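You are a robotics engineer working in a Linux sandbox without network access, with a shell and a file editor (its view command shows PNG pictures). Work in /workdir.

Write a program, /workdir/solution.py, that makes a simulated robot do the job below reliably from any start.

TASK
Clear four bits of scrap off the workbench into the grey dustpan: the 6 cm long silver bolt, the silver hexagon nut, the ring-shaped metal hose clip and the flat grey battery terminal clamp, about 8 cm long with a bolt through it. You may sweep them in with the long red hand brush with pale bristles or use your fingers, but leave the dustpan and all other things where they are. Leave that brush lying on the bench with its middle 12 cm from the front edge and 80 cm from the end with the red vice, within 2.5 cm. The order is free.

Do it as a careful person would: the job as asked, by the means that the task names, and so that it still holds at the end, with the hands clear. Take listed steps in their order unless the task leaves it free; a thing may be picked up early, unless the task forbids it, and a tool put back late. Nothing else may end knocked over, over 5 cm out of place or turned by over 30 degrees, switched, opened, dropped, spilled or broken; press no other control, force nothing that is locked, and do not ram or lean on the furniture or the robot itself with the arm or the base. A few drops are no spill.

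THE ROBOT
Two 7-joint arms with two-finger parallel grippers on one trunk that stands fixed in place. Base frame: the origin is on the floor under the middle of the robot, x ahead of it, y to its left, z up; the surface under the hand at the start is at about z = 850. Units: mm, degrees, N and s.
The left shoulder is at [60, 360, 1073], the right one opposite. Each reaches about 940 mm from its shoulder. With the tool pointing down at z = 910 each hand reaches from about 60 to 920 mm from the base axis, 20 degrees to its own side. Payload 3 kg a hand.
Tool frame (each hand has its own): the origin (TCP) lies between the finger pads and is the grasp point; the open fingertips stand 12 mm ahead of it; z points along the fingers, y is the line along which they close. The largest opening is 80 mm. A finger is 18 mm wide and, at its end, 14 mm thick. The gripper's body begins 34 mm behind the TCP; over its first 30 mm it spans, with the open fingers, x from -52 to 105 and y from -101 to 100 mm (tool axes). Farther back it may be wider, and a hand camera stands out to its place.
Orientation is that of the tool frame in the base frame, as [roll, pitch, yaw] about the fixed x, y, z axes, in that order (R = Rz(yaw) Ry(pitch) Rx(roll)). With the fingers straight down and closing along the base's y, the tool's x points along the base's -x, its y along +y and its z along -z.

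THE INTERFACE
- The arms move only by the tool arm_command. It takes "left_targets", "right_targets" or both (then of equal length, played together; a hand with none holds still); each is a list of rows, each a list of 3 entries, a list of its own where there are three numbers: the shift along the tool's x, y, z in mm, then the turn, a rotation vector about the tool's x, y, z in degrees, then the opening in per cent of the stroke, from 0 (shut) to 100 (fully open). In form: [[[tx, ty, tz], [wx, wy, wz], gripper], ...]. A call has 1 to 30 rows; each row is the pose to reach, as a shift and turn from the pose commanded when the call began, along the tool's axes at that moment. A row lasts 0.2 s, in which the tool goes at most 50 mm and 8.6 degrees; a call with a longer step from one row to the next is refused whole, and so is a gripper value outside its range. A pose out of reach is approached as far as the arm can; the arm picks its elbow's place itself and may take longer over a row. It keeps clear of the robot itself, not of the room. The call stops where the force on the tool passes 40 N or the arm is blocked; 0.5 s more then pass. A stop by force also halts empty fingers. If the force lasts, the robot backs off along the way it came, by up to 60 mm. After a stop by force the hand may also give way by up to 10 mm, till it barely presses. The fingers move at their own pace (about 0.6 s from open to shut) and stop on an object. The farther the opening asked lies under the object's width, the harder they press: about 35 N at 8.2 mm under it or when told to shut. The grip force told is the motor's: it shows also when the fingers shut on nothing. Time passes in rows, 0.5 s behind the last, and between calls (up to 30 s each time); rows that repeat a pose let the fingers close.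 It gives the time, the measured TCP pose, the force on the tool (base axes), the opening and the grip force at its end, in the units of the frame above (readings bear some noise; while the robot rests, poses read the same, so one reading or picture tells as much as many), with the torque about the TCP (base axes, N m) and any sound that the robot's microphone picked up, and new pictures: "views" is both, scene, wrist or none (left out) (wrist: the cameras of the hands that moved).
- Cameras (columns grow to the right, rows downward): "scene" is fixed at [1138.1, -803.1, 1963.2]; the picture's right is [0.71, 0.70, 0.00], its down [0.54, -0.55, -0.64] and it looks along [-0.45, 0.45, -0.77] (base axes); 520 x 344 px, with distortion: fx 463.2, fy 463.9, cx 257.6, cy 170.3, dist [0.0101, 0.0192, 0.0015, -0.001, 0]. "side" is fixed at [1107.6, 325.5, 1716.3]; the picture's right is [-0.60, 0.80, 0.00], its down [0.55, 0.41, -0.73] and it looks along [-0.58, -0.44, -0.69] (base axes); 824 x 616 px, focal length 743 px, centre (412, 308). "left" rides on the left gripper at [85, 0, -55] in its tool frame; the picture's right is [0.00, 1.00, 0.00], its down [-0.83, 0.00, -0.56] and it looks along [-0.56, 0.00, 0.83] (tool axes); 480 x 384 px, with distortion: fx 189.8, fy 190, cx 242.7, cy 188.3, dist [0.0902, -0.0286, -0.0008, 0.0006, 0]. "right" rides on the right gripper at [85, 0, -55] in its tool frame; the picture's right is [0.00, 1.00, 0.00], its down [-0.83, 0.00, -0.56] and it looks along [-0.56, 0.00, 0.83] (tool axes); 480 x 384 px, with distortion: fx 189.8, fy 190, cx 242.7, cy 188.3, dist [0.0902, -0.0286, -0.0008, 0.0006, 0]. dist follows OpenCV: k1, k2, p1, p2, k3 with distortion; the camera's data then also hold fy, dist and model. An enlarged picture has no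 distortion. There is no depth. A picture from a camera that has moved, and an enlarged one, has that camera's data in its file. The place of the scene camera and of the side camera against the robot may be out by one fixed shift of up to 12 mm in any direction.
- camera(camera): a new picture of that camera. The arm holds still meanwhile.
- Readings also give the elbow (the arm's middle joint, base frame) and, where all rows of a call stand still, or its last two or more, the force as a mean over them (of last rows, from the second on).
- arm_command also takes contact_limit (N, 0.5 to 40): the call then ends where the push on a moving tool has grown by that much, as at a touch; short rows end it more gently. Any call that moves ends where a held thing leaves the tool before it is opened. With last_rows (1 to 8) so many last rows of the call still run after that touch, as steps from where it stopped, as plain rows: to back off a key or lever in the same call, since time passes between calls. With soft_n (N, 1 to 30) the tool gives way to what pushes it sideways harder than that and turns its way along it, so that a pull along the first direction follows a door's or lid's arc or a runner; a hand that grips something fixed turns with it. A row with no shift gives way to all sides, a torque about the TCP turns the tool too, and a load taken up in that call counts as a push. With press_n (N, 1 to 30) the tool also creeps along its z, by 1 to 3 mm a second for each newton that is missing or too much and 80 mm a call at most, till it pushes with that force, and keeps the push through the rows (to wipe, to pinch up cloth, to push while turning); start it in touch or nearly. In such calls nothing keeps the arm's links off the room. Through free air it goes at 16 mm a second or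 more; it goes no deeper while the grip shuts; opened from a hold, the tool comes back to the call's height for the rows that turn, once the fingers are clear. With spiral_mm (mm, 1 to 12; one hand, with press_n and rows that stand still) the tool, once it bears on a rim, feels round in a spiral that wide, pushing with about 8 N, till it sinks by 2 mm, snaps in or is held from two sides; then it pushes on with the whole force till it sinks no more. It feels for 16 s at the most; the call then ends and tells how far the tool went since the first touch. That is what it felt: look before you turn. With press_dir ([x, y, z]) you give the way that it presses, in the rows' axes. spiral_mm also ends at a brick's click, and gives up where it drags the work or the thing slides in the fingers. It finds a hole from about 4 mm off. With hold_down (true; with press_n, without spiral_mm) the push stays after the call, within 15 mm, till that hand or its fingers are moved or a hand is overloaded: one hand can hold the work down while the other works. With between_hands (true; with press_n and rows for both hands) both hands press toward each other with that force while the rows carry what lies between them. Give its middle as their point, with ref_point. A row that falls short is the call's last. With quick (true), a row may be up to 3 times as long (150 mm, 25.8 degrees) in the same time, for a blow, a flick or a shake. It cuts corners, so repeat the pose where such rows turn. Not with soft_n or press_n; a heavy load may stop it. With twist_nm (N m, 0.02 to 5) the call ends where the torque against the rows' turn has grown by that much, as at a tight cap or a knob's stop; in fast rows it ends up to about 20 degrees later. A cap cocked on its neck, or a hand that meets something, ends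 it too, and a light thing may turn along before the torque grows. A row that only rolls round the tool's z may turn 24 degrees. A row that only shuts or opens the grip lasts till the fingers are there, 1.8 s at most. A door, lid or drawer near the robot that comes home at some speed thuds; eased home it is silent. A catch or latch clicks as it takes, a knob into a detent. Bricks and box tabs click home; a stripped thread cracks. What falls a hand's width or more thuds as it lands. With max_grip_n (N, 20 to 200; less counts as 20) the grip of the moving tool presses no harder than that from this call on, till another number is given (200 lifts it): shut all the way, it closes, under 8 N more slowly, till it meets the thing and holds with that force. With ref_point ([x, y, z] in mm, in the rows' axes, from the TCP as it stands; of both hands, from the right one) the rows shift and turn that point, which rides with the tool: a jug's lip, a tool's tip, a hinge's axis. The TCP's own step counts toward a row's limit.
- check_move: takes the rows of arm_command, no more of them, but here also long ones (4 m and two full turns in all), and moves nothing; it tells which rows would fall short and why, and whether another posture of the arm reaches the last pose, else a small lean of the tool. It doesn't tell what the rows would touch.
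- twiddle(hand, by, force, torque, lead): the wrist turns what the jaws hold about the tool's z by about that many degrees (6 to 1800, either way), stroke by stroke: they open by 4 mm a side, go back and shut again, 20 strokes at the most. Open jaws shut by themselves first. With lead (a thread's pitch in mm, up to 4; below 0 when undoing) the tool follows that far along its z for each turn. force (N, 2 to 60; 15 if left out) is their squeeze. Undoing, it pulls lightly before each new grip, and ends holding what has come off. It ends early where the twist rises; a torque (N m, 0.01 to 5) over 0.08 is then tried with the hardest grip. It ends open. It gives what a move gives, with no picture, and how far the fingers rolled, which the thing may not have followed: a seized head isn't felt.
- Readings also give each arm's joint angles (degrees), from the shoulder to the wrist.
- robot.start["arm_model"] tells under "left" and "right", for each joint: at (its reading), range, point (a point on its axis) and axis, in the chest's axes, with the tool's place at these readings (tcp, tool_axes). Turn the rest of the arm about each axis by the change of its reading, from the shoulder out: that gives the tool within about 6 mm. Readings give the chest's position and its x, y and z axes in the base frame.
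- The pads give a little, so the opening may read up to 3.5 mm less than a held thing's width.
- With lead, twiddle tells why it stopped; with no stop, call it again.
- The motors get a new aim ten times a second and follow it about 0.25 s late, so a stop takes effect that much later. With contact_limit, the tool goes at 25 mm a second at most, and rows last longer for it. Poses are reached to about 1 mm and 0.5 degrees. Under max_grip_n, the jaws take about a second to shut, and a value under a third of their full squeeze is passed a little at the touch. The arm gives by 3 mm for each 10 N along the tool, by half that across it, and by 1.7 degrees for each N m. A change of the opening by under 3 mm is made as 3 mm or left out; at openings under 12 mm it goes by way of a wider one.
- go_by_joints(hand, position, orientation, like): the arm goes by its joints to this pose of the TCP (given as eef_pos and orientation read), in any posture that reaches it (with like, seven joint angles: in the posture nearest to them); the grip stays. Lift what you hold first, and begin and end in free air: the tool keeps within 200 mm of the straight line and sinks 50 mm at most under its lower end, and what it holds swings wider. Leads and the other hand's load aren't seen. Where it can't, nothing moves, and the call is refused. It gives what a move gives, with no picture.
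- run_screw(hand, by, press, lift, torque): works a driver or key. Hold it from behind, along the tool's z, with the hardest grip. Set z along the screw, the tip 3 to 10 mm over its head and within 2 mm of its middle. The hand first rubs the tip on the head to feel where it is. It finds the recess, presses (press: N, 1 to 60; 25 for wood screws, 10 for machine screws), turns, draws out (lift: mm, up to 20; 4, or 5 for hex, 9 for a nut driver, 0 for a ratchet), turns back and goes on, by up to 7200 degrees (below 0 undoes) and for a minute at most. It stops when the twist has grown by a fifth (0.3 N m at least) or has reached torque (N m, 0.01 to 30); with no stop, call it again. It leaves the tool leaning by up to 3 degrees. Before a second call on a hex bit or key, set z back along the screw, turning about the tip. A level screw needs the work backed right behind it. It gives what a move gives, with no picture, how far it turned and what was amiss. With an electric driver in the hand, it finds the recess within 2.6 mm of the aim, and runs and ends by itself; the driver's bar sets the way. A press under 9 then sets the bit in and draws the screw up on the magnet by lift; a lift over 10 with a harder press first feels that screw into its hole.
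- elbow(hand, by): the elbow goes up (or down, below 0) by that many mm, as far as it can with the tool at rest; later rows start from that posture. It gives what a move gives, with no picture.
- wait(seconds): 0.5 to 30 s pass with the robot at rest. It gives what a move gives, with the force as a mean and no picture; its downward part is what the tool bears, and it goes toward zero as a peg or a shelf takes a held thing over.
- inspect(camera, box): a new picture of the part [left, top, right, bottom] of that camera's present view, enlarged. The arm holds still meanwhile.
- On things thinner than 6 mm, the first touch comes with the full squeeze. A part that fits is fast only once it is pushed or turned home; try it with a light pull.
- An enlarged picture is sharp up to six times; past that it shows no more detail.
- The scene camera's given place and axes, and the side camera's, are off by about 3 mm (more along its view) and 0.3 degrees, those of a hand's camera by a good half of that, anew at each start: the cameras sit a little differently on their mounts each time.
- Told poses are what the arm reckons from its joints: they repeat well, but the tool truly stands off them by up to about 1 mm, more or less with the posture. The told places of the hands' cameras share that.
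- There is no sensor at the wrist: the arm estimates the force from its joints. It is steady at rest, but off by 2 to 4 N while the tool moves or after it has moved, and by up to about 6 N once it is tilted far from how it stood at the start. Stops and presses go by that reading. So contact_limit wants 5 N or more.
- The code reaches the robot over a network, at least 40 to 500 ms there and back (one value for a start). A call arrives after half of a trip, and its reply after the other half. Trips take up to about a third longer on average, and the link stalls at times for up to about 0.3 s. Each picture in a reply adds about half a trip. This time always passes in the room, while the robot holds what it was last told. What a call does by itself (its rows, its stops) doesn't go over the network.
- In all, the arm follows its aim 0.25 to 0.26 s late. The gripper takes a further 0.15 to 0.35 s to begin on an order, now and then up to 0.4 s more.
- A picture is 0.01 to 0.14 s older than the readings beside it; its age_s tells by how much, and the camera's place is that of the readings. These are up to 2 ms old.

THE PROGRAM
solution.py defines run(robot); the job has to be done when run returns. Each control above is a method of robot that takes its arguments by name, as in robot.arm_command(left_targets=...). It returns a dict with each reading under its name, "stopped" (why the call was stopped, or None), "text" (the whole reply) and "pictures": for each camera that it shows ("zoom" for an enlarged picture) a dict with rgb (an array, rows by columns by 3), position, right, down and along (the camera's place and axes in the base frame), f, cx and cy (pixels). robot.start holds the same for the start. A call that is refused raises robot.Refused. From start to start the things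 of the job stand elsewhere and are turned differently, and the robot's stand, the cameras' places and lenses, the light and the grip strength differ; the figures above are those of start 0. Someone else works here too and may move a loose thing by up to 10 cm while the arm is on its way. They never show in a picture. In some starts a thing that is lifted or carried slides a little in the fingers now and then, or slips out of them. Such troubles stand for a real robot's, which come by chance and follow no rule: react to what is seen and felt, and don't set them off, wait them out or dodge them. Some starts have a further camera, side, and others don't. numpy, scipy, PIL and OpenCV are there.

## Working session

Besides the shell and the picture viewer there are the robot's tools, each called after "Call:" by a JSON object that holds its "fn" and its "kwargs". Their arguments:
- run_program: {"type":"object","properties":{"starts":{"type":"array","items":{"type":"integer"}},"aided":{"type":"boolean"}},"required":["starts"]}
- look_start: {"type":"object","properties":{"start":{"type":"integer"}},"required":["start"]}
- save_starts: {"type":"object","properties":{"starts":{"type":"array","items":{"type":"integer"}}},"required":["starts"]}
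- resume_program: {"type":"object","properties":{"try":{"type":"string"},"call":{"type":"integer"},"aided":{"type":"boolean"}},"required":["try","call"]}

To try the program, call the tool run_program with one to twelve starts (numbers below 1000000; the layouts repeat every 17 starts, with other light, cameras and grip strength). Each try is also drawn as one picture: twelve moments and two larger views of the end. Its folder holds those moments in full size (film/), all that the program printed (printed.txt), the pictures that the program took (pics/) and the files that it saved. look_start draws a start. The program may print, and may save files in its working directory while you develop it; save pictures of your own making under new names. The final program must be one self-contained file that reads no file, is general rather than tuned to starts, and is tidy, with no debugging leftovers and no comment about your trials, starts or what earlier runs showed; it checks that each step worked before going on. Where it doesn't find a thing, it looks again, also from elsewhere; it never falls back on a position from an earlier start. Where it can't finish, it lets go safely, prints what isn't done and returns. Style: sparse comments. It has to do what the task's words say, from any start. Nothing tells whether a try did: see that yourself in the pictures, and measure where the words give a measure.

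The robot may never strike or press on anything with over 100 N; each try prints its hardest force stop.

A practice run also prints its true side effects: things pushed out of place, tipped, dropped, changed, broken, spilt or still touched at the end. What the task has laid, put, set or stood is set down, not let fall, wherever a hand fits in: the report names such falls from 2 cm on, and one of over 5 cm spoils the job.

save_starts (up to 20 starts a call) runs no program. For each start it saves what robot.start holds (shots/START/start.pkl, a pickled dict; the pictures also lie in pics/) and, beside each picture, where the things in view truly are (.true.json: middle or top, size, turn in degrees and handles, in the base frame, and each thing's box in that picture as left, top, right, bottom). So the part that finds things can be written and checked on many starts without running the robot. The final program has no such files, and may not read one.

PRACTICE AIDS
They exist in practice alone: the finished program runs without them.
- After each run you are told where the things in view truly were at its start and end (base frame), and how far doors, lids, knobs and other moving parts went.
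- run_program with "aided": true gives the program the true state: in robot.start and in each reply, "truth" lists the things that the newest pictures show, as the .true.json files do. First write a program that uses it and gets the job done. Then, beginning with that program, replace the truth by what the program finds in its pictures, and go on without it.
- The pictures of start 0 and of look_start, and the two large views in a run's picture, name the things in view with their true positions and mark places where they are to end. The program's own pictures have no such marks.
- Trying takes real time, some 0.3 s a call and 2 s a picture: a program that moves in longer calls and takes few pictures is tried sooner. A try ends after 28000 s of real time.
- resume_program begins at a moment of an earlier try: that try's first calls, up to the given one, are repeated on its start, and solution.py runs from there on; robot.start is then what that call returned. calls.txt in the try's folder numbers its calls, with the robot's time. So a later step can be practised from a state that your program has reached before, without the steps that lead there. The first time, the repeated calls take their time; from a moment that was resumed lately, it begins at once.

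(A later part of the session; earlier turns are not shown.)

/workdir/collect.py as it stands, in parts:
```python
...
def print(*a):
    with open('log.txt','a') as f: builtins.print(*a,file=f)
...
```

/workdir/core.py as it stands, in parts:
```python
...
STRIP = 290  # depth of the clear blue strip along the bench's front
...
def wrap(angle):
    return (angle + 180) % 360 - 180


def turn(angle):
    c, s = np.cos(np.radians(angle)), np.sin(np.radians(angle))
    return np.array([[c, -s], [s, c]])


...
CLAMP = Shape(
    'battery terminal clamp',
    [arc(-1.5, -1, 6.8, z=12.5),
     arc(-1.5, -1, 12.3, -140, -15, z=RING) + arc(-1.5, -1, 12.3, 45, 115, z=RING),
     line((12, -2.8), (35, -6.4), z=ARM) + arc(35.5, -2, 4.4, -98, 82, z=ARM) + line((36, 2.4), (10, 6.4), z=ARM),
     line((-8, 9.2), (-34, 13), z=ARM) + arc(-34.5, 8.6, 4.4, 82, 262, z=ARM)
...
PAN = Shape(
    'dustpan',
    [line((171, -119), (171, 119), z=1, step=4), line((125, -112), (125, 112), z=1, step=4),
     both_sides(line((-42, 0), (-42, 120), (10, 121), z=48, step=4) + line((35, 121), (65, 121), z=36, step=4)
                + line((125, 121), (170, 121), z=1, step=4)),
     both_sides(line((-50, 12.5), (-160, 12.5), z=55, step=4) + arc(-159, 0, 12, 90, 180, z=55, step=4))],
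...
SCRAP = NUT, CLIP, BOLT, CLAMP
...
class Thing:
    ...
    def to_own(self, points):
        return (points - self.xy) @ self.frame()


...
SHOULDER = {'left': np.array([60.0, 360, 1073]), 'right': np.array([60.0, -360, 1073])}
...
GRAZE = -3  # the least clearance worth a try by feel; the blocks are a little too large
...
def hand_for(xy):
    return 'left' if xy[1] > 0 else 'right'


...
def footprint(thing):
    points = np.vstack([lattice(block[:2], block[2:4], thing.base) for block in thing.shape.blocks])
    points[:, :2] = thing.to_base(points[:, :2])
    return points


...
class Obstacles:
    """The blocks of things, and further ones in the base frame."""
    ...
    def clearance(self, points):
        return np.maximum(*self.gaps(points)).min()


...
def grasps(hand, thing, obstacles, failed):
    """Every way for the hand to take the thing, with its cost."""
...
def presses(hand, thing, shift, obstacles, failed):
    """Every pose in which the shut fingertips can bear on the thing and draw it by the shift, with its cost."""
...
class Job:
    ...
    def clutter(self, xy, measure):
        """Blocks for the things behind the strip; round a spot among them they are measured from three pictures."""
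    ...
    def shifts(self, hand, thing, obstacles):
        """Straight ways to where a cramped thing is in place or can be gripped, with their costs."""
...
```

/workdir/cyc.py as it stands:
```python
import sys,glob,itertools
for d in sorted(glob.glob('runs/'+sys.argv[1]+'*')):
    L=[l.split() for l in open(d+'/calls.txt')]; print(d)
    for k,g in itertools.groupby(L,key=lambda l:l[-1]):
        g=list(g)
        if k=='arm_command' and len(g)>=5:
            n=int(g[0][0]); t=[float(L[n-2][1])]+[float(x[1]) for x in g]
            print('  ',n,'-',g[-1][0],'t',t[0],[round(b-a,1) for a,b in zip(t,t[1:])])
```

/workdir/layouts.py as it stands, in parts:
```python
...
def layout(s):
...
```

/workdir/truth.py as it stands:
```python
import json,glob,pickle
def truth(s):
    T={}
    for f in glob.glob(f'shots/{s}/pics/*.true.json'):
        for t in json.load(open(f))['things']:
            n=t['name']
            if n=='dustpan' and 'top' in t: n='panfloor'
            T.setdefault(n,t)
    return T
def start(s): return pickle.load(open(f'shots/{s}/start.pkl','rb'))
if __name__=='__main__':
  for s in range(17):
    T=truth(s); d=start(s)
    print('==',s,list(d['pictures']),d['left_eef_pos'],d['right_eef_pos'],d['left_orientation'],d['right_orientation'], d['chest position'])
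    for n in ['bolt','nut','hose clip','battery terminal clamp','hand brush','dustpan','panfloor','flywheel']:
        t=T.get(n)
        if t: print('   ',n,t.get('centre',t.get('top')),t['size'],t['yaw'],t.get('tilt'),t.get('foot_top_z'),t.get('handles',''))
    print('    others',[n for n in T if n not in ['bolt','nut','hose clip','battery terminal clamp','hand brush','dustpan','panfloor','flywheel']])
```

Call:
{"fn": "run_program", "kwargs": {"starts": [3406], "aided": true}}

```text
start 3406: the program ran to its end; ended at 410 s after 166 calls; force stops 0; side effects: none; picture: runs/035_start3406/film.png
truly, at the start (base frame, mm): bolt middle [491.0, 2.0, 859.0], turned -160.0 degrees; dustpan top [510.0, -250.0, 855.0], turned -90.0 degrees; nut middle [431.0, -12.0, 854.0], turned 32.0 degrees; hose clip middle [462.0, 105.0, 856.0], turned -40.0 degrees; battery terminal clamp middle [732.0, -258.0, 859.0], turned -98.0 degrees; hand brush middle [581.0, 337.0, 889.0], turned -90.0 degrees; workbench top top [880.0, -20.0, 850.0], turned -90.0 degrees; small washer middle [674.0, 310.0, 853.0], turned -90.0 degrees; cover bolt middle [670.0, 186.0, 884.0], turned -90.0 degrees; cover bolt middle [759.0, 275.0, 884.0], turned -90.0 degrees; purple battery pack release button middle [773.0, 366.0, 895.0], slid to -0.0 (shut 0.0, open 3.0); black card end middle [715.0, 318.0, 853.0], turned to 0.0 degrees (shut 0.0, open 150.0); dustpan middle [510.0, -212.0, 882.0], turned -90.0 degrees; flattened wiper sleeve middle [780.0, 316.0, 853.0], turned -90.0 degrees; purple battery pack middle [819.0, 356.0, 878.0], turned -102.0 degrees; plastic tag middle [681.0, -119.0, 851.0], turned -90.0 degrees
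truly, at the end (base frame, mm): bolt middle [543.0, -224.0, 862.0], turned 73.0 degrees; dustpan top [510.0, -250.0, 855.0], turned -90.0 degrees; nut middle [509.0, -276.0, 858.0], turned 15.0 degrees; hose clip middle [570.0, -282.0, 860.0], turned -47.0 degrees; battery terminal clamp middle [448.0, -260.0, 860.0], turned -77.0 degrees; hand brush middle [485.0, 166.0, 889.0], turned -90.0 degrees; workbench top top [880.0, -20.0, 850.0], turned -90.0 degrees; spare purple pack release button middle [703.0, -502.0, 892.0], slid to -0.0 (shut 0.0, open 3.0); parts scale tare button middle [689.0, 570.0, 869.0], slid to -0.0 (shut 0.0, open 2.0); sponge middle [710.0, -610.0, 866.0]; small washer middle [674.0, 310.0, 853.0], turned -90.0 degrees; spare purple pack middle [750.0, -495.0, 875.0], turned -82.0 degrees
truly, parts that move: purple battery pack release button slides from 0 (shut) to 3 (open) mm: -0 at the start, -0 to -0 on the way, -0 at the end; black card end turns from 0 (shut) to 150 (open) degrees: 0 at the start, 0 to 0 on the way, 0 at the end; parts scale tare button slides from 0 (shut) to 2 (open) mm: -0 at the start, -0 to -0 on the way, -0 at the end; spare purple pack release button slides from 0 (shut) to 3 (open) mm: -0 at the start, -0 to -0 on the way, -0 at the end; vice jaw slides from 0 (shut) to 80 (open) mm: 0 at the start, 0 to 0 on the way, 0 at the end; round cream release button slides from 0 (shut) to 4 (open) mm: -0 at the start, -0 to -0 on the way, -0 at the end; terminal clamp bolt turns from 0 (shut) to 720 (open) degrees: -0 at the start, -0 to -0 on the way, -0 at the end; black card end turns from 0 (shut) to 150 (open) degrees: 0 at the start, 0 to 0 on the way, 0 at the end
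Done: the scrap is in the dustpan and the brush is at its place.
```

```bash
cd /workdir && cut -c1-260 runs/035_start3406/log.txt | head -150; python cyc.py 034_start3406; sed -n 60,125p runs/034_start3406/calls.txt | tr '\n' ';'
```

```text
    3.2 r 13  [430, -560, 1181] [-180, 0, 180] w 80.0 0.0 F [0.7, 0.5, 0.8]  
    5.8 l 10  [558, 621, 1185] [180, -15, -180] w 80.0 0.2 F [-1.0, -0.5, 0.9]  
bench 365 [485 164]
 find ['dustpan', 'brush']
    7.9 l 7  [430, 479, 1181] [-180, 0, -180] w 80.0 0.1 F [-1.8, 0.9, 1.4]  
    10.8 r 11  [583, -250, 1165] [180, -15, 180] w 80.0 0.1 F [0.1, -1.4, 0.1]  
  look 1 [515, -250] 390 [dustpan 1.39 [512, -213] -90 e2.1] brush 0.38
    17.9 r 11  [430, -560, 1181] [180, 0, 180] w 80.0 0.1 F [1.8, 0.2, -0.3]  
    20.3 l 9  [582, 250, 1165] [180, -15, 180] w 80.0 0.0 F [-3.0, 1.0, 0.5]  
  look 2 [515, 250] 390 [brush 1.62 [582, 333] -90 e3.6]
 find ['nut', 'hose clip', 'bolt', 'battery terminal clamp']
    25.1 l 9  [430, 481, 1180] [-180, 0, 180] w 80.0 0.0 F [-2.1, 0.6, 0.5]  
    28.6 r 15  [611, -80, 1115] [-180, -15, -180] w 80.0 0.0 F [-1.2, -0.4, 0.2]  
  look 3 [545, -80] 340 nut 0.67 clip 0.43 [bolt 1.94 [493, -1] -160 e4.0] clamp 0.67
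    32.3 r 5  [493, -80, 1115] [-180, -15, 180] w 80.0 0.2 F [-0.2, 0.8, 0.4]  
  look 4 [425, -80] 340 [nut 1.21 [433, -13] 31 e2.4] clip 0.41 clamp 0.53
    35.6 r 5  [502, -13, 1025] [-180, -15, 180] w 80.0 0.1 F [-0.7, -1.0, -0.2]  
  look 5 [433, -13] 250 [nut 1.22 [433, -12] 32 e2.2]
    38.0 r 8  [697, -101, 1125] [180, -7, -180] w 80.0 0.1 F [-0.7, 0.6, -0.1]  
  look 6 [665, -80] 340 clip 0.62 clamp 0.81
    43.4 r 16  [429, -559, 1180] [-180, 0, -180] w 80.0 0.0 F [-0.3, 0.7, 0.5]  
    47.0 l 14  [613, 80, 1114] [180, -15, -180] w 80.0 0.0 F [-1.0, 1.4, 0.5]  
  look 7 [545, 80] 340 clip 0.42 clamp 0.38
    50.5 l 6  [494, 81, 1116] [180, -15, -180] w 80.0 0.0 F [-1.3, -0.2, -1.4]  
  look 8 [425, 80] 340 [clip 1.18 [467, 107] -42 e2.9] clamp 0.53
    53.8 l 5  [535, 107, 1024] [-180, -15, 180] w 80.0 0.1 F [-1.4, 1.0, -0.2]  
  look 9 [467, 107] 250 [clip 1.29 [467, 108] -41 e2.9]
    56.2 l 7  [696, 101, 1126] [180, -7, -180] w 80.0 0.1 F [-1.9, -0.5, 0.7]  
  look 10 [665, 80] 340 clamp 0.83
    59.0 l 5  [727, 33, 1038] [-180, -5, -180] w 80.0 0.1 F [-2.1, 0.2, 0.8]  
  look 11 [690, 10] 250 clamp 0.63
    63.2 l 16  [430, 480, 1180] [-180, 0, 180] w 80.0 0.1 F [-0.7, 0.5, -0.2]  
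    66.2 r 12  [614, -240, 1116] [-180, -15, 180] w 80.0 0.0 F [-1.0, -0.2, -0.6]  
  look 12 [545, -240] 340 clamp 0.66
    69.2 r 6  [493, -241, 1115] [180, -15, 180] w 80.0 0.1 F [0.2, 0.2, 0.1]  
  look 13 [425, -240] 340 clamp 0.77
    72.5 r 8  [714, -244, 1120] [-180, -11, -180] w 80.0 0.2 F [0.1, -0.2, -0.1]  
  look 14 [665, -240] 340 clamp 0.74
    75.7 r 6  [757, -125, 1142] [180, 4, -180] w 80.0 0.1 F [-0.6, -0.4, -0.3]  
  look 15 [785, -80] 340 clamp 0.73
    78.7 r 6  [772, -256, 1136] [-180, 1, -180] w 80.0 0.0 F [-0.1, 2.2, -0.4]  
  look 16 [785, -240] 340 [clamp 1.54 [735, -258] -97 e2.9]
    89.9 r 4  [764, -265, 1087] [180, -5, 180] w 80.0 0.1 F [-0.5, -0.2, 0.6]  
    91.4 r 4  [714, -236, 1088] [-180, -6, -180] w 80.0 0.0 F [0.1, -0.5, 0.2]  
    92.9 r 4  [715, -296, 1086] [-180, -6, -180] w 80.0 0.1 F [-0.9, 0.4, 0.6]  
  relief 207
 find ['battery terminal clamp']
    95.3 r 4  [763, -266, 1124] [-180, -7, 180] w 80.0 0.2 F [-0.9, -0.4, 0.0]  
  look 20 [735, -258] 340 [clamp 1.53 [735, -258] -97 e3.0]
SHIFT battery terminal clamp cost 6.8 right (24, -2) 82 pitch 15 h 2.5 skew 0 [730.0, -282.0, 869.0, -105.0, 15.0] -> pan [48.0, -64.0] [452.0, -285.0, 870.0, -83.0, 15.0]
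    107.5 r 18  [730, -282, 966] [-180, -15, 75] w 32.5 0.1 F [-0.1, -0.3, 1.3]  
    112.0 r 20 g [731, -282, 869] [-180, -15, 75] w 32.5 0.0 F [-1.6, 0.1, 2.0]  
      TRUTH battery terminal clamp [732.0, -258.0, 853.0, -98.0, 866.0] -> [736.0, -257.0, 852.0, -99.0, 867.0] tilt 1
    113.6 r 3  [731, -282, 869] [-180, -15, 75] w 12.7 32.9 F [-1.2, -0.2, 1.6]  
      TRUTH battery terminal clamp [736.0, -257.0, 852.0, -99.0, 867.0] -> [736.0, -257.0, 875.0, -99.0, 889.0] tilt 1
    118.6 r 3  [730, -282, 891] [-180, -15, 75] w 12.7 33.2 F [0.9, 0.7, -0.4]  
      TRUTH battery terminal clamp [736.0, -257.0, 875.0, -99.0, 889.0] -> [448.0, -260.0, 874.0, -77.0, 889.0] tilt 1
    122.0 r 14  [452, -286, 891] [-180, -15, 97] w 12.7 33.2 F [1.1, 0.4, 0.0]  
      TRUTH battery terminal clamp [448.0, -260.0, 874.0, -77.0, 889.0] -> [447.0, -260.0, 853.0, -77.0, 868.0] tilt 2
    123.6 r 5 g [452, -285, 870] [179, -15, 97] w 12.7 33.3 F [-0.2, -1.2, 5.0]  
    125.2 r 3  [452, -285, 870] [180, -15, 97] w 25.7 0.1 F [0.2, -0.9, 2.6]  
    126.5 r 4  [452, -285, 964] [-180, -15, 97] w 25.7 0.1 F [-0.1, -0.2, 0.1]  
 find ['dustpan']
    130.1 r 15  [579, -212, 1164] [-180, -15, -180] w 79.6 0.1 F [-0.5, 0.3, -1.3]  
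  look 21 [512, -213] 390 [dustpan 1.38 [512, -214] -90 e2.7]
 find ['battery terminal clamp']
    133.6 r 5  [516, -262, 1115] [-180, -15, -180] w 79.6 0.0 F [-0.9, -0.2, 1.5]  
  look 22 [448, -261] 340 [clamp 1.70 [450, -260] -75 e2.3]
 find ['hose clip']
    145.4 r 10  [428, -560, 1180] [-180, 0, -180] w 79.6 0.1 F [-0.1, 0.8, -0.1]  
    148.4 l 12  [535, 108, 1115] [180, -14, -180] w 80.0 0.0 F [-1.0, 1.8, 0.3]  
  look 23 [467, 108] 340 [clip 1.28 [468, 108] -41 e3.5]
SHIFT hose clip cost 5.9 right (0, 0) 0 pitch 0 h 1.5 skew 0 [468.0, 108.0, 864.0, 49.0, 0.0] -> pan [64.0, 64.0] [576.0, -278.0, 867.0, 45.0, 0.0]
    154.9 l 12  [432, 481, 1180] [-180, 0, -180] w 80.0 0.1 F [-1.6, 0.8, 0.3]  
    159.7 r 21  [471, 108, 967] [180, 0, -132] w 66.6 0.0 F [-0.2, 0.4, 0.8]  
      TRUTH hose clip [465.0, 108.0, 850.0, -40.0, 862.0] -> [408.0, 111.0, 850.0, -69.0, 862.0] tilt 0
    164.5 r 21 g [468, 108, 863] [180, 0, -131] w 66.6 0.1 F [0.8, 0.1, 1.0]  
    166.3 r 3  [468, 107, 864] [180, 0, -131] w 0.0 25.7 F [0.6, 0.2, 1.1]  
    168.0 r 3  [468, 107, 864] [180, 0, -131] w 65.9 0.0 F [0.6, 0.0, 1.2]  
PICKFAIL
    169.6 r 5  [467, 108, 965] [180, 0, -131] w 65.9 0.0 F [-0.5, 1.0, -1.0]  
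 find ['dustpan']
    172.8 r 13  [582, -213, 1166] [180, -15, -180] w 80.0 0.1 F [-0.2, 0.6, 0.2]  
  look 24 [512, -214] 390 [dustpan 1.38 [512, -213] -90 e2.0]
 find ['hose clip']
    177.8 r 12  [430, -560, 1182] [-180, 0, -180] w 80.0 0.1 F [-0.1, 1.0, 0.0]  
    180.8 l 12  [534, 108, 1114] [-180, -15, 180] w 80.0 0.0 F [-2.9, -0.1, -0.2]  
  look 25 [468, 108] 340 [clip 1.32 [413, 110] -71 e5.7]
 find ['hose clip']
    190.7 l 4  [481, 110, 1116] [-180, -15, -180] w 80.0 0.1 F [-1.4, -1.4, -0.4]  
  look 26 [413, 110] 340 [clip 1.28 [412, 110] -70 e4.2]
SHIFT hose clip cost 5.6 right (0, 0) 0 pitch 0 h 1.5 skew 0 [412.0, 110.0, 864.0, 20.0, 0.0] -> pan [64.0, 64.0] [576.0, -277.0, 867.0, 45.0, 0.0]
    196.9 l 12  [432, 480, 1181] [180, 0, 180] w 80.0 0.1 F [-1.9, 0.4, 0.1]  
    201.9 r 21  [412, 110, 964] [-180, 0, -160] w 65.9 0.0 F [0.7, 0.2, 0.2]  
    206.7 r 21 g [412, 110, 863] [-180, 0, -160] w 65.9 0.0 F [-0.3, 0.8, 1.6]  
      TRUTH hose clip [408.0, 111.0, 850.0, -69.0, 862.0] -> [409.0, 108.0, 850.0, -72.0, 863.0] tilt 1
    208.7 r 3  [412, 110, 863] [-180, 0, -160] w 41.0 33.1 F [-0.3, 0.7, 1.4]  
      TRUTH hose clip [409.0, 108.0, 850.0, -72.0, 863.0] -> [408.0, 108.0, 866.0, -72.0, 879.0] tilt 1
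    210.5 r 2  [412, 110, 880] [-180, 0, -160] w 41.0 32.3 F [0.4, -0.2, 0.1]  
      TRUTH hose clip [408.0, 108.0, 866.0, -72.0, 879.0] -> [576.0, -202.0, 915.0, -51.0, 928.0] tilt 1
    215.8 r 24  [580, -200, 929] [180, 0, -139] w 41.0 33.2 F [0.3, 1.7, -0.3]  
      TRUTH hose clip [576.0, -202.0, 915.0, -51.0, 928.0] -> [573.0, -280.0, 873.0, -47.0, 886.0] tilt 1
    217.2 r 4  [575, -277, 886] [180, 0, -135] w 41.0 33.1 F [-0.7, 0.6, 1.7]  
      TRUTH hose clip [573.0, -280.0, 873.0, -47.0, 886.0] -> [574.0, -279.0, 854.0, -47.0, 867.0] tilt 1
    218.6 r 4 g [576, -277, 868] [180, 0, -135] w 41.0 32.9 F [1.0, -0.3, 1.6]  
    220.2 r 3  [576, -277, 868] [180, 0, -135] w 55.0 0.1 F [0.7, 0.0, 1.9]  
    221.6 r 4  [575, -277, 964] [-180, 0, -135] w 55.0 0.0 F [0.3, 0.7, 0.4]  
 find ['dustpan']
    224.1 r 10  [579, -212, 1165] [-180, -15, -180] w 80.0 0.2 F [-1.1, -0.1, -0.1]  
  look 27 [512, -213] 390 [dustpan 1.37 [512, -214] -90 e2.7]
 find ['hose clip']
    227.7 r 5  [644, -277, 1114] [-180, -15, 180] w 80.0 0.1 F [-1.1, 1.4, -0.1]  
  look 28 [576, -277] 340 [clip 1.32 [576, -279] 133F e2.9]
 find ['nut']
    236.3 r 10  [501, -12, 1115] [-180, -15, 180] w 80.0 0.1 F [-0.3, 0.6, 0.3]  
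  look 29 [433, -12] 340 [nut 1.23 [433, -13] 31 e2.5] [bolt 1.75 [493, 0] -159 e2.7]
    238.3 r 5  [501, -13, 1025] [-180, -15, 180] w 80.0 0.1 F [-0.3, -0.4, 0.2]  
  look 30 [433, -13] 250 [nut 1.23 [433, -12] 32 e2.1]
SHIFT nut cost 7.7 right (0, 0) 30 pitch 0 h 1.5 skew 0 [433.0, -12.0, 864.0, -28.0, 0.0] -> pan [64.0, 0.0] [512.0, -278.0, 867.0, -45.0, 0.0]
    244.2 r 8  [433, -12, 966] [-180, 0, 153] w 38.4 0.1 F [-0.3, 0.2, 1.3]  
    249.0 r 21 g [433, -13, 864] [-180, 0, 153] w 38.4 0.1 F [0.0, 0.3, 2.3]  
    250.6 r 3  [433, -13, 864] [-180, 0, 153] w 15.6 32.8 F [-0.1, 0.2, 2.3]  
      TRUTH nut [431.0, -12.0, 850.0, 32.0, 858.0] -> [431.0, -12.0, 862.0, 32.0, 870.0] tilt 0
    252.2 r 2  [433, -12, 876] [-180, 0, 153] w 15.6 32.9 F [-0.4, -0.4, -0.1]  
      TRUTH nut [431.0, -12.0, 862.0, 32.0, 870.0] -> [509.0, -277.0, 866.0, 14.0, 874.0] tilt 0
    255.8 r 15  [511, -279, 879] [180, 0, 135] w 15.6 33.3 F [0.0, 0.5, 0.6]  
      TRUTH nut [509.0, -277.0, 866.0, 14.0, 874.0] -> [509.0, -276.0, 854.0, 15.0, 862.0] tilt 0
    256.9 r 3 g [511, -278, 868] [180, 0, 135] w 15.6 33.4 F [0.0, 0.7, 1.0]  
    258.5 r 3  [511, -277, 867] [180, 0, 135] w 30.6 0.3 F [-0.5, 1.1, 1.2]  
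    259.9 r 4  [511, -277, 966] [180, 0, 135] w 30.6 0.0 F [0.2, -0.4, -1.4]  
 find ['dustpan']
    262.5 r 10  [580, -214, 1164] [-180, -15, -180] w 80.0 0.2 F [-1.6, 0.3, -1.3]  
  look 31 [512, -214] 390 [dustpan 1.37 [512, -213] -90 e2.1]
 find ['nut']
    266.1 r 5  [579, -278, 1115] [180, -15, -180] w 80.0 0.1 F [0.7, 1.2, 0.2]  
  look 32 [511, -278] 340 [nut 1.30 [511, -277] 15 e2.3]
 find ['bolt']
    271.2 r 11  [430, -560, 1181] [-180, 0, 180] w 80.0 0.0 F [0.1, 1.0, 1.8]  
    274.8 l 15  [559, 0, 1115] [180, -15, 180] w 80.0 0.1 F [-0.9, -0.2, 0.0]  
  look 33 [493, 0] 340 [bolt 1.63 [494, -1] -160 e3.9]
SHIFT bolt cost 16.6 right (-6, 0) 90 pitch 30 h 1.5 skew 20 [499.0, 1.0, 866.0, 40.0, 30.0] -> pan [10.0, 32.0] [542.0, -229.0, 870.0, -105.0, 30.0]
    280.9 l 15  [428, 480, 1179] [-180, 0, -180] w 80.0 0.0 F [-0.6, 0.0, -0.1]  
    285.1 r 18  [499, 2, 966] [180, -30, -139] w 40.0 0.1 F [-0.1, 1.0, 0.9]  
    289.7 r 20 g [500, 1, 866] [-180, -30, -140] w 40.0 0.0 F [-1.4, 0.7, 2.1]  
      TRUTH bolt [491.0, 2.0, 850.0, -160.0, 867.0] -> [495.0, -2.0, 850.0, -141.0, 867.0] tilt 0
    291.5 r 3  [500, 1, 866] [-180, -30, -140] w 8.5 33.2 F [-1.4, 0.7, 2.5]  
      TRUTH bolt [495.0, -2.0, 850.0, -141.0, 867.0] -> [496.0, -2.0, 921.0, -141.0, 939.0] tilt 0
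    294.3 r 8  [500, 0, 938] [180, -30, -140] w 8.5 33.2 F [-0.7, 0.9, -1.0]  
      TRUTH bolt [496.0, -2.0, 921.0, -141.0, 939.0] -> [522.0, -139.0, 930.0, 148.0, 948.0] tilt 0
    299.7 r 24  [526, -142, 946] [180, -30, 150] w 8.5 33.0 F [-0.8, 0.2, 0.1]  
runs/034_start3406
   47 - 55 t 104.8 [15.0, 4.5, 1.8, 5.7, 3.4, 1.6, 1.6, 1.4, 3.6]
   64 - 74 t 167.2 [6.8, 4.8, 4.8, 1.7, 1.8, 5.6, 0.8, 1.7, 1.4, 1.4, 2.6]
   82 - 90 t 216.7 [5.6, 4.8, 1.6, 1.7, 3.6, 1.4, 1.6, 1.6, 2.6]
   99 - 107 t 259.8 [6.4, 3.4, 1.7, 1.4, 2.6, 1.0, 1.4, 1.2, 4.0]
60 164.7 s arm_command;61 164.8 s inspect;62 167.1 s arm_command;63 167.2 s inspect;64 174.0 s arm_command;65 178.8 s arm_command;66 183.6 s arm_command;67 185.3 s arm_command;68 187.1 s arm_command;69 192.7 s arm_command;70 193.5 s arm_command;71 195.2 s arm_command;72 196.6 s arm_command;73 198.0 s arm_command;74 200.6 s arm_command;75 200.6 s camera;76 204.6 s arm_command;77 204.7 s inspect;78 214.5 s arm_command;79 214.6 s inspect;80 216.6 s arm_command;81 216.7 s inspect;82 222.3 s arm_command;83 227.1 s arm_command;84 228.7 s arm_command;85 230.4 s arm_command;86 234.0 s arm_command;87 235.4 s arm_command;88 237.0 s arm_command;89 238.6 s arm_command;90 241.2 s arm_command;91 241.2 s camera;92 245.1 s arm_command;93 245.2 s inspect;94 250.2 s arm_command;95 250.2 s inspect;96 257.2 s arm_command;97 259.7 s arm_command;98 259.8 s camera;99 266.2 s arm_command;100 269.6 s arm_command;101 271.3 s arm_command;102 272.7 s arm_command;103 275.3 s arm_command;104 276.3 s arm_command;105 277.7 s arm_command;106 278.9 s arm_command;107 282.9 s arm_command;108 282.9 s camera;109 290.7 s arm_command;110 294.5 s arm_command;111 294.6 s inspect;112 301.7 s arm_command;113 301.8 s camera;114 305.8 s arm_command;115 305.9 s inspect;116 309.0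 s inspect;117 315.8 s arm_command;118 315.8 s camera;119 319.8 s arm_command;120 319.8 s inspect;121 323.0 s inspect;122 329.8 s arm_command;123 329.9 s camera;124 333.8 s arm_command;125 333.9 s inspect;
```

View /workdir/runs/034_start3406/film.png

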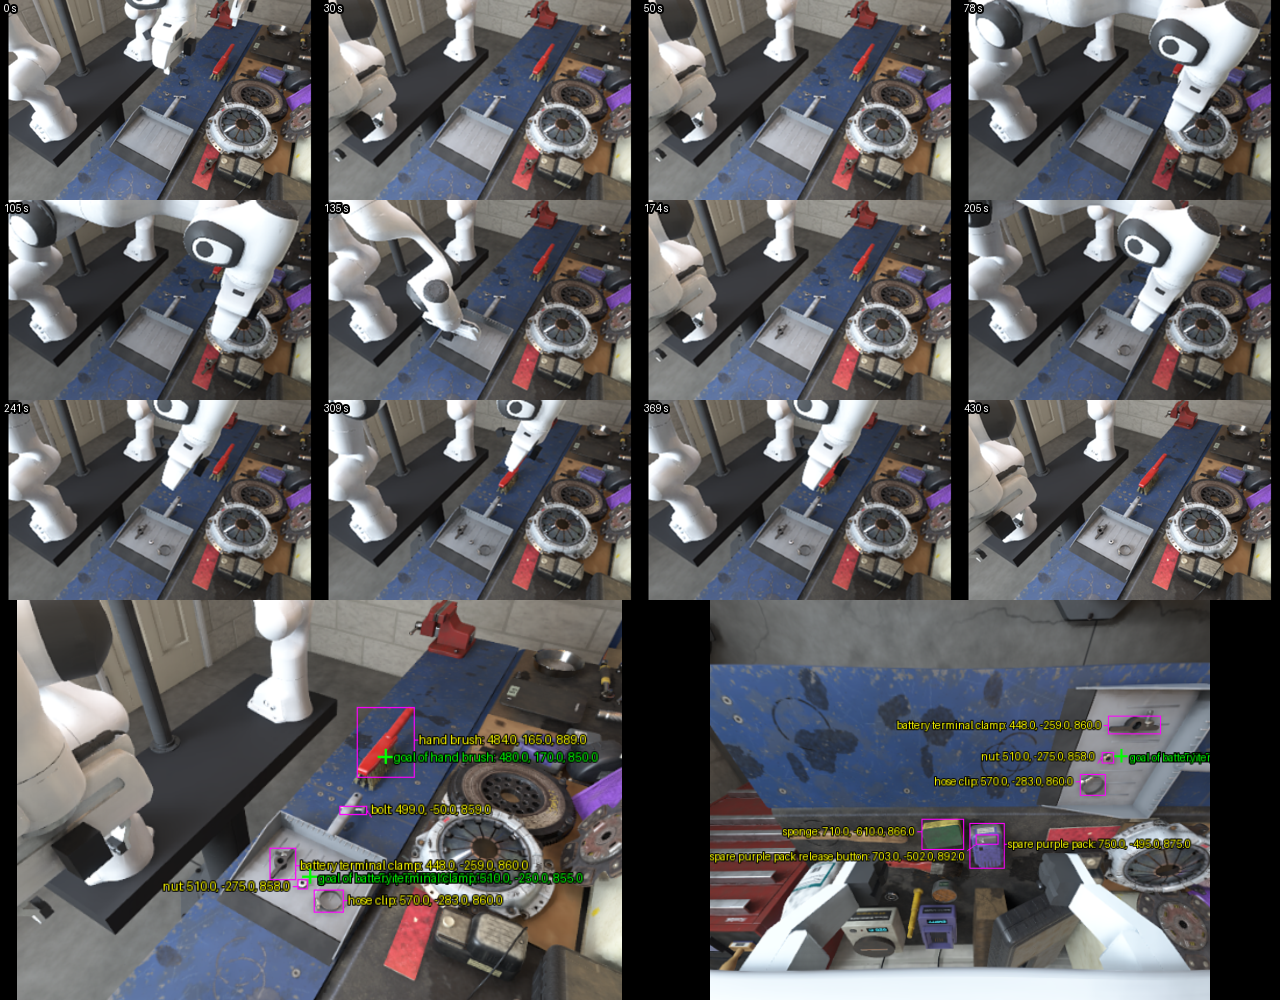

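```bash
cd /workdir && cat layouts.py plantest.py slidetest.py | head -170; python layouts.py 2>/dev/null | head -40; ls runs/034_start3406/film runs/034_start3406/pics | head -80
```

```text
import numpy as np, json
from truth import truth
from core import *
def layout(s):
    T=truth(s); c=T['battery terminal clamp']['centre'] if 'battery terminal clamp' in T else None
    out={}
    for sh,n in ((NUT,'nut'),(CLIP,'hose clip'),(BOLT,'bolt'),(CLAMP,'battery terminal clamp'),(BRUSH,'hand brush'),(PAN,'dustpan')):
        t=T.get(n)
        if t is None and sh is PAN:
            t=T['panfloor']; out[sh]=Thing(sh,np.array(t['top'][:2])-turn(t['yaw'])@[38,0],t['yaw']); continue
        if t is None: continue
        out[sh]=Thing(sh,np.array(t['centre'][:2])+(turn(t['yaw'])@[0,4] if sh is CLIP else 0),t['yaw'],t['foot_top_z'][0])
    return out
if __name__=='__main__':
    for s in range(17):
        L=layout(s); f=L[CLAMP].xy[0]-372 if CLAMP in L else np.nan
        print(s,f,{sh.name[-5:]:(round(t.xy[0]-f) if f==f else 0,round(t.xy[1]),round(t.yaw)) for sh,t in L.items()})
import os; os.environ['OMP_NUM_THREADS']='1'; os.environ['OPENBLAS_NUM_THREADS']='1'
import sys,time,pickle; from layouts import *; from mont import mont
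from multiprocessing import Pool
class R: start={}
D=pickle.load(open('runs/011_start8/data.pkl','rb'))['pics']; i=[i for i,p in enumerate(D) if 'relief' in p][0]
PTS=tall_points(D[i-2:i+1],D[i]['at'],150)-[*D[i]['at'],0]
def draw(im,t,col,f):
    for x0,x1,y0,y1,_ in t.shape.blocks:
        P=t.to_base([[x0,y0],[x1,y0],[x1,y1],[x0,y1]]); cv2.polylines(im,[px(P,f)],True,col,1)
def px(P,f): return np.c_[(560-P[:,1])*.4,(f+430-P[:,0])*.4].round().astype(np.int32)
def one(s):
    L=layout(s); j=Job(R); j.things=L; j.missing=set(); f=j.front=L[CLAMP].xy[0]-372; j.brush_goal=np.array([f+120,L[CLAMP].xy[1]+428]); out=[]
    im=np.full((190,490,3),255,'u1')
    for x in (0,290): im[int((430-x)*.4)]=200
    for t in L.values(): draw(im,t,(170,170,170),f)
    for _ in range(8):
        plans=[j.plan(sh,j.clutter(L[sh].xy,False)) for sh in (*SCRAP,BRUSH) if j.to_do(sh)]
        p=min(filter(None,plans),key=lambda plan: plan.cost + 20 * (plan.shape is BRUSH),default=None)
        if not p: break
        if p.shape is CLAMP and j.behind_strip(p.thing.xy): p=j.plan(CLAMP,j.clutter(p.thing.xy,False)+[b for b in columns(PTS+[*p.thing.xy,0]) if j.behind_strip(b)])
        g=p.grasp; t=p.thing; O=p.obstacles
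        c=(O.clearance(carried(hand_points(g.opening),g.pose(t,g.skew))),O.clearance(carried(hand_points(g.release),g.pose(p.target))),O.clearance(footprint(p.target)))
        start,goal=g.pose(t),g.pose(p.target); load=(footprint(t)-start[:3])@tool_axes(start); t0=time.time()
        P=route(g.hand,g.pose(t,g.skew),goal,np.vstack([load,hand_points(g.hold.width)]),8 if p.shape is BRUSH else 10+np.hypot(*load[:,:2].T).max()/5,O,f)
        out.append(f"{t.shape.name.split()[-1]}/{g.hand[0]} p{g.pitch}s{g.skew} c{p.cost:.0f} "+','.join('%.0f'%min(v,99) for v in c)+f' ^{P[:,2].max()-start[2]:.0f}'+(f' t{time.time()-t0:.0f}' if time.time()-t0>4 else ''))
        for a,z in zip(px(P,f),P[:,2]-start[2]): cv2.circle(im,tuple(map(int,a)),1,(0,160,0) if z<30 else (0,0,255),-1)
        j.things[p.shape]=p.target; draw(im,p.target,(255,0,0),f)
    return im,out
if __name__=='__main__':
    t0=time.time(); Rr=Pool(2).map(one,range(17))
    for s,(im,o) in enumerate(Rr): print(s,' | '.join(o))
    mont([r[0] for r in Rr],'pics/plan.png',3,1.0,list(range(17))); print(time.time()-t0)
import os; os.environ['OMP_NUM_THREADS']='1'; os.environ['OPENBLAS_NUM_THREADS']='1'
import sys,time; from layouts import *
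from multiprocessing import Pool
class R: start={}
def one(a):
    s,i,xy,yaw=a; sh=SCRAP[i]
    L=layout(s); j=Job(R); j.things=L; j.missing=set(); f=j.front=L[CLAMP].xy[0]-372; j.brush_goal=np.array([f+120,L[CLAMP].xy[1]+428])
    pan=L[PAN]; t=L[sh]=j.laid(L[sh],pan.to_base(xy),pan.yaw+yaw); t0=time.time()
    if j.in_place(t): return f'{sh.name[-5:]}{xy}: in'
    p=j.plan(sh,j.clutter(t.xy,False)); o=f'{sh.name[-5:]}{xy}: room {p.grasp.room:.0f}'
    if p.grasp.room<1:
        hand=hand_for(t.xy)
        for k,(c,shift) in enumerate(sorted(j.shifts(hand,t,p.obstacles),key=lambda w:w[0])[:8]):
            c2,pose=min(presses(hand,t,shift,p.obstacles,[]),key=lambda w:w[0],default=(0,None))
            if pose is not None:
                o+=f' slide#{k} {(shift@pan.frame()).round().astype(int).tolist()} c{c:.0f}+{c2:.0f}'; break
        else: o+=' NONE'
    return o+f' {time.time()-t0:.0f}s'
if __name__=='__main__':
    s=int(sys.argv[1])
    C=[(s,0,xy,10) for xy in ((-53,70),(-58,70),(-66,70),(-80,70),(-100,70),(-60,40),(-100,25),(-60,-90),(0,131),(0,145),(0,-135),(60,131),(0,108),(-30,108))]
    C+=[(s,1,xy,y) for xy,y in (((-66,70),0),((-75,-70),90),((-100,60),40),((10,143),90))]
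    C+=[(s,2,xy,y) for xy,y in (((-53,70),90),((-62,70),90),((-70,70),40),((-78,-70),0),((10,131),0),((10,109),0),((-34,50),90))]
    C+=[(s,3,xy,y) for xy,y in (((10,137),0),((60,137),180),((10,150),30),((10,103),0))]
    print(' | '.join(Pool(2).map(one,C,1)))
0 460.0 {'nut': (165, -57, 137), ' clip': (224, -180, -139), 'bolt': (102, -74, 37), 'clamp': (372, -358, -98), 'brush': (54, 218, -90), 'stpan': (167, -485, 89)}
1 410.0 {'nut': (67, -68, -171), ' clip': (248, 132, -149), 'bolt': (47, 79, -8), 'clamp': (372, -358, -98), 'brush': (117, 242, -90), 'stpan': (136, -458, 98)}
2 410.0 {'nut': (209, -58, 46), ' clip': (96, 104, 82), 'bolt': (147, -57, -166), 'clamp': (372, -308, -98), 'brush': (183, 300, -90), 'stpan': (130, -288, 90)}
3 360.0 {'nut': (12, -27, 64), ' clip': (61, 151, 33), 'bolt': (261, -10, -81), 'clamp': (372, -308, -98), 'brush': (145, 312, -90), 'stpan': (150, -262, -90)}
4 410.0 {'nut': (174, 47, 158), ' clip': (121, 124, 13), 'bolt': (36, 122, -10), 'clamp': (372, -258, -98), 'brush': (62, 347, -90), 'stpan': (150, -212, -90)}
5 410.0 {'nut': (196, -66, 148), ' clip': (248, 34, -44), 'bolt': (102, 28, 82), 'clamp': (372, -358, -98), 'brush': (73, 224, -90), 'stpan': (150, -312, -90)}
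6 360.0 {'nut': (71, -12, 32), ' clip': (105, 108, -40), 'bolt': (131, 2, -160), 'clamp': (372, -258, -98), 'brush': (221, 337, -90), 'stpan': (150, -212, -90)}
7 410.0 {'nut': (90, 11, -90), ' clip': (226, 158, 85), 'bolt': (138, -38, 117), 'clamp': (372, -308, -98), 'brush': (73, 304, -90), 'stpan': (117, -381, 100)}
8 410.0 {'nut': (141, 147, 173), ' clip': (156, -25, 65), 'bolt': (125, 69, -134), 'clamp': (372, -258, -98), 'brush': (228, 351, -90), 'stpan': (153, -250, 90)}
9 460.0 {'nut': (245, 200, -120), ' clip': (20, 89, 149), 'bolt': (155, 187, -170), 'clamp': (372, -258, -98), 'brush': (181, 383, -90), 'stpan': (121, -298, -79)}
10 410.0 {'nut': (179, -58, 141), ' clip': (231, 68, -31), 'bolt': (55, -13, -97), 'clamp': (372, -358, -98), 'brush': (99, 246, -90), 'stpan': (112, -449, 96)}
11 360.0 {'nut': (167, 76, -102), ' clip': (176, -20, 84), 'bolt': (93, -47, -39), 'clamp': (372, -308, -98), 'brush': (248, 271, -90), 'stpan': (133, -335, -88)}
12 460.0 {'nut': (47, 18, -143), ' clip': (111, 50, 26), 'bolt': (34, -65, -144), 'clamp': (372, -358, -98), 'brush': (219, 286, -90), 'stpan': (111, -431, 102)}
13 410.0 {'nut': (274, 30, -11), ' clip': (195, -71, 82), 'bolt': (100, -63, 73), 'clamp': (372, -208, -98), 'brush': (242, 375, -90), 'stpan': (117, -361, 84)}
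14 410.0 {'nut': (90, 107, 88), ' clip': (194, 66, 40), 'bolt': (102, 4, -157), 'clamp': (372, -308, -98), 'brush': (204, 300, -90), 'stpan': (126, -442, -79)}
15 410.0 {'nut': (211, -144, -57), ' clip': (88, 180, -53), 'bolt': (45, -34, 133), 'clamp': (372, -358, -98), 'brush': (262, 288, -90), 'stpan': (115, -352, -95)}
16 410.0 {'nut': (136, 47, -134), ' clip': (54, 161, -155), 'bolt': (176, -10, -125), 'clamp': (372, -308, -98), 'brush': (116, 319, -90), 'stpan': (150, -262, -90)}
runs/034_start3406/film:
00_0s.png
01_30s.png
02_50s.png
03_78s.png
04_105s.png
05_135s.png
06_174s.png
07_205s.png
08_241s.png
09_309s.png
10_369s.png
11_430s.png

runs/034_start3406/pics:
000_left.json
000_left.png
000_right.json
000_right.png
000_scene.json
000_scene.png
000_side.json
000_side.png
004_left.json
004_left.png
007_right.json
007_right.png
011_left.json
011_left.png
015_zoom.json
015_zoom.png
018_zoom.json
018_zoom.png
020_zoom.json
020_zoom.png
023_zoom.json
023_zoom.png
027_zoom.json
027_zoom.png
030_zoom.json
030_zoom.png
032_zoom.json
032_zoom.png
035_zoom.json
035_zoom.png
039_zoom.json
039_zoom.png
041_zoom.json
041_zoom.png
044_zoom.json
044_zoom.png
046_zoom.json
046_zoom.png
049_zoom.json
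049_zoom.png
052_zoom.json
052_zoom.png
054_zoom.json
054_zoom.png
056_zoom.json
056_zoom.png
059_zoom.json
059_zoom.png
073_right.json
073_right.png
075_zoom.json
075_zoom.png
079_zoom.json
079_zoom.png
081_zoom.json
081_zoom.png
096_right.json
096_right.png
099_zoom.json
099_zoom.png
101_zoom.json
101_zoom.png
104_zoom.json
104_zoom.png
116_right.json
```

```bash
cd /workdir && cat > cover.py <<'E'
import os; os.environ['OMP_NUM_THREADS']='1'; os.environ['OPENBLAS_NUM_THREADS']='1'
import sys,time,pickle; from layouts import *
from multiprocessing import Pool
class R: start={}
def setup(s):
    L=layout(s); j=Job(R); j.things=L; j.missing=set(); f=j.front=L[CLAMP].xy[0]-372; j.brush_goal=np.array([f+120,L[CLAMP].xy[1]+428]); return j,L
def cases(n,seed=0):
    rng=np.random.default_rng(seed); out=[]
    while len(out)<n:
        s=int(rng.integers(17)); i=int(rng.integers(3)); j,L=S[s]; sh=SCRAP[i]; t=L[sh]
        t=replace(t,xy=t.xy+turn(rng.uniform(0,360))@[rng.uniform(45,100),0],yaw=t.yaw+rng.uniform(-35,35))
        P=footprint(t)
        if P[:,0].min()<j.front+5 or P[:,0].max()>j.front+STRIP+10: continue
        others=[o for o in L.values() if o.shape is not sh]
        pan=L[PAN]; q=pan.to_own(P[:,:2])
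        if ((q[:,0]>-50)&(q[:,0]<175)&(abs(q[:,1])<127)).any(): continue
        if Obstacles([o for o in others if o is not pan],[]).clearance(P)<4: continue
        out.append((s,i,t.xy,t.yaw))
    return out
S=[setup(s) for s in range(17)]
def one(a):
    s,i,xy,yaw=a; sh=SCRAP[i]; j,L=setup(s); t=L[sh]=replace(L[sh],xy=xy,yaw=yaw); pan=L[PAN]
    # neighbours that could be cleared first do not count
    O=Obstacles([pan],j.clutter(t.xy,False))
    room=max((g.room for h in SHOULDER for c,g in grasps(h,t,O,[])),default=-99)
    kind='ok'
    if room<1:
        kind='graze' if room>GRAZE else 'NONE'
        if sh.crests:
            hand=hand_for(t.xy)
            for k,(c,shift) in enumerate(sorted(j.shifts(hand,t,O),key=cheapness)[:8]):
                if next(presses(hand,t,shift,O,[]),None): kind='slide'; break
    return kind,s,sh.name,pan.to_own(t.xy).round().tolist(),round(wrap(t.yaw-pan.yaw)),round(room),round(t.xy[0]-j.front)
if __name__=='__main__':
    t0=time.time(); C=cases(int(sys.argv[1])); Rr=Pool(2).map(one,C,4)
    from collections import Counter; print(Counter(r[0] for r in Rr),time.time()-t0)
    for r in sorted(Rr):
        if r[0]!='ok': print(r)
E
timeout 560 python cover.py 1200
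```

```text
Counter({'ok': 1184, 'NONE': 10, 'slide': 3, 'graze': 3}) 115.89877438545227
('NONE', 4, 'nut', [-179.0, 5.0], -103, -5, 155)
('NONE', 4, 'nut', [-162.0, 21.0], -145, -5, 171)
('NONE', 6, 'bolt', [-154.0, 10.0], -72, -11, 160)
('NONE', 6, 'bolt', [-130.0, 0.0], -103, -13, 150)
('NONE', 6, 'bolt', [-123.0, 16.0], -46, -11, 166)
('NONE', 6, 'nut', [-166.0, -20.0], 122, -6, 130)
('NONE', 6, 'nut', [-160.0, 2.0], 144, -13, 152)
('NONE', 6, 'nut', [-117.0, -25.0], 98, -9, 125)
('NONE', 16, 'bolt', [-179.0, -11.0], -59, -5, 139)
('NONE', 16, 'bolt', [-161.0, -2.0], -69, -13, 148)
('graze', 6, 'nut', [-164.0, -47.0], 98, 1, 103)
('graze', 6, 'nut', [-156.0, -51.0], 96, 1, 99)
('graze', 6, 'nut', [-151.0, -47.0], 95, 1, 103)
('slide', 4, 'nut', [-184.0, -7.0], -141, 0, 143)
('slide', 6, 'bolt', [-176.0, 17.0], -81, 0, 167)
('slide', 6, 'nut', [-184.0, 14.0], 145, 0, 164)
```

```bash
cd /workdir && python - <<'E'
from PIL import Image
import glob
a=Image.open('runs/034_start3406/film/11_430s.png'); print(a.size)
fs=sorted(glob.glob('runs/034_start3406/pics/1*_zoom.png'))
print(fs)
b=Image.open(fs[-1]); print(b.size)
c=Image.open('runs/034_start3406/pics/000_side.png'); print(c.size)
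W=Image.new('RGB',(1500,620),'white')
W.paste(b.resize((int(b.width*600/b.height),600)),(0,0))
w,h=a.size
W.paste(a.crop((int(w*.42),int(h*.42),int(w*.68),int(h*.72))).resize((700,540),Image.LANCZOS),(780,0))
W.save('pics/handle.png')
E
```

```text
(640, 400)
['runs/034_start3406/pics/101_zoom.png', 'runs/034_start3406/pics/104_zoom.png', 'runs/034_start3406/pics/118_zoom.png', 'runs/034_start3406/pics/120_zoom.png', 'runs/034_start3406/pics/139_zoom.png', 'runs/034_start3406/pics/143_zoom.png', 'runs/034_start3406/pics/144_zoom.png', 'runs/034_start3406/pics/149_zoom.png', 'runs/034_start3406/pics/150_zoom.png', 'runs/034_start3406/pics/155_zoom.png', 'runs/034_start3406/pics/156_zoom.png', 'runs/034_start3406/pics/160_zoom.png', 'runs/034_start3406/pics/161_zoom.png', 'runs/034_start3406/pics/166_zoom.png', 'runs/034_start3406/pics/167_zoom.png', 'runs/034_start3406/pics/172_zoom.png', 'runs/034_start3406/pics/173_zoom.png', 'runs/034_start3406/pics/177_zoom.png', 'runs/034_start3406/pics/178_zoom.png', 'runs/034_start3406/pics/183_zoom.png', 'runs/034_start3406/pics/192_zoom.png', 'runs/034_start3406/pics/194_zoom.png', 'runs/034_start3406/pics/196_zoom.png', 'runs/034_start3406/pics/198_zoom.png']
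(480, 384)
(824, 616)
```

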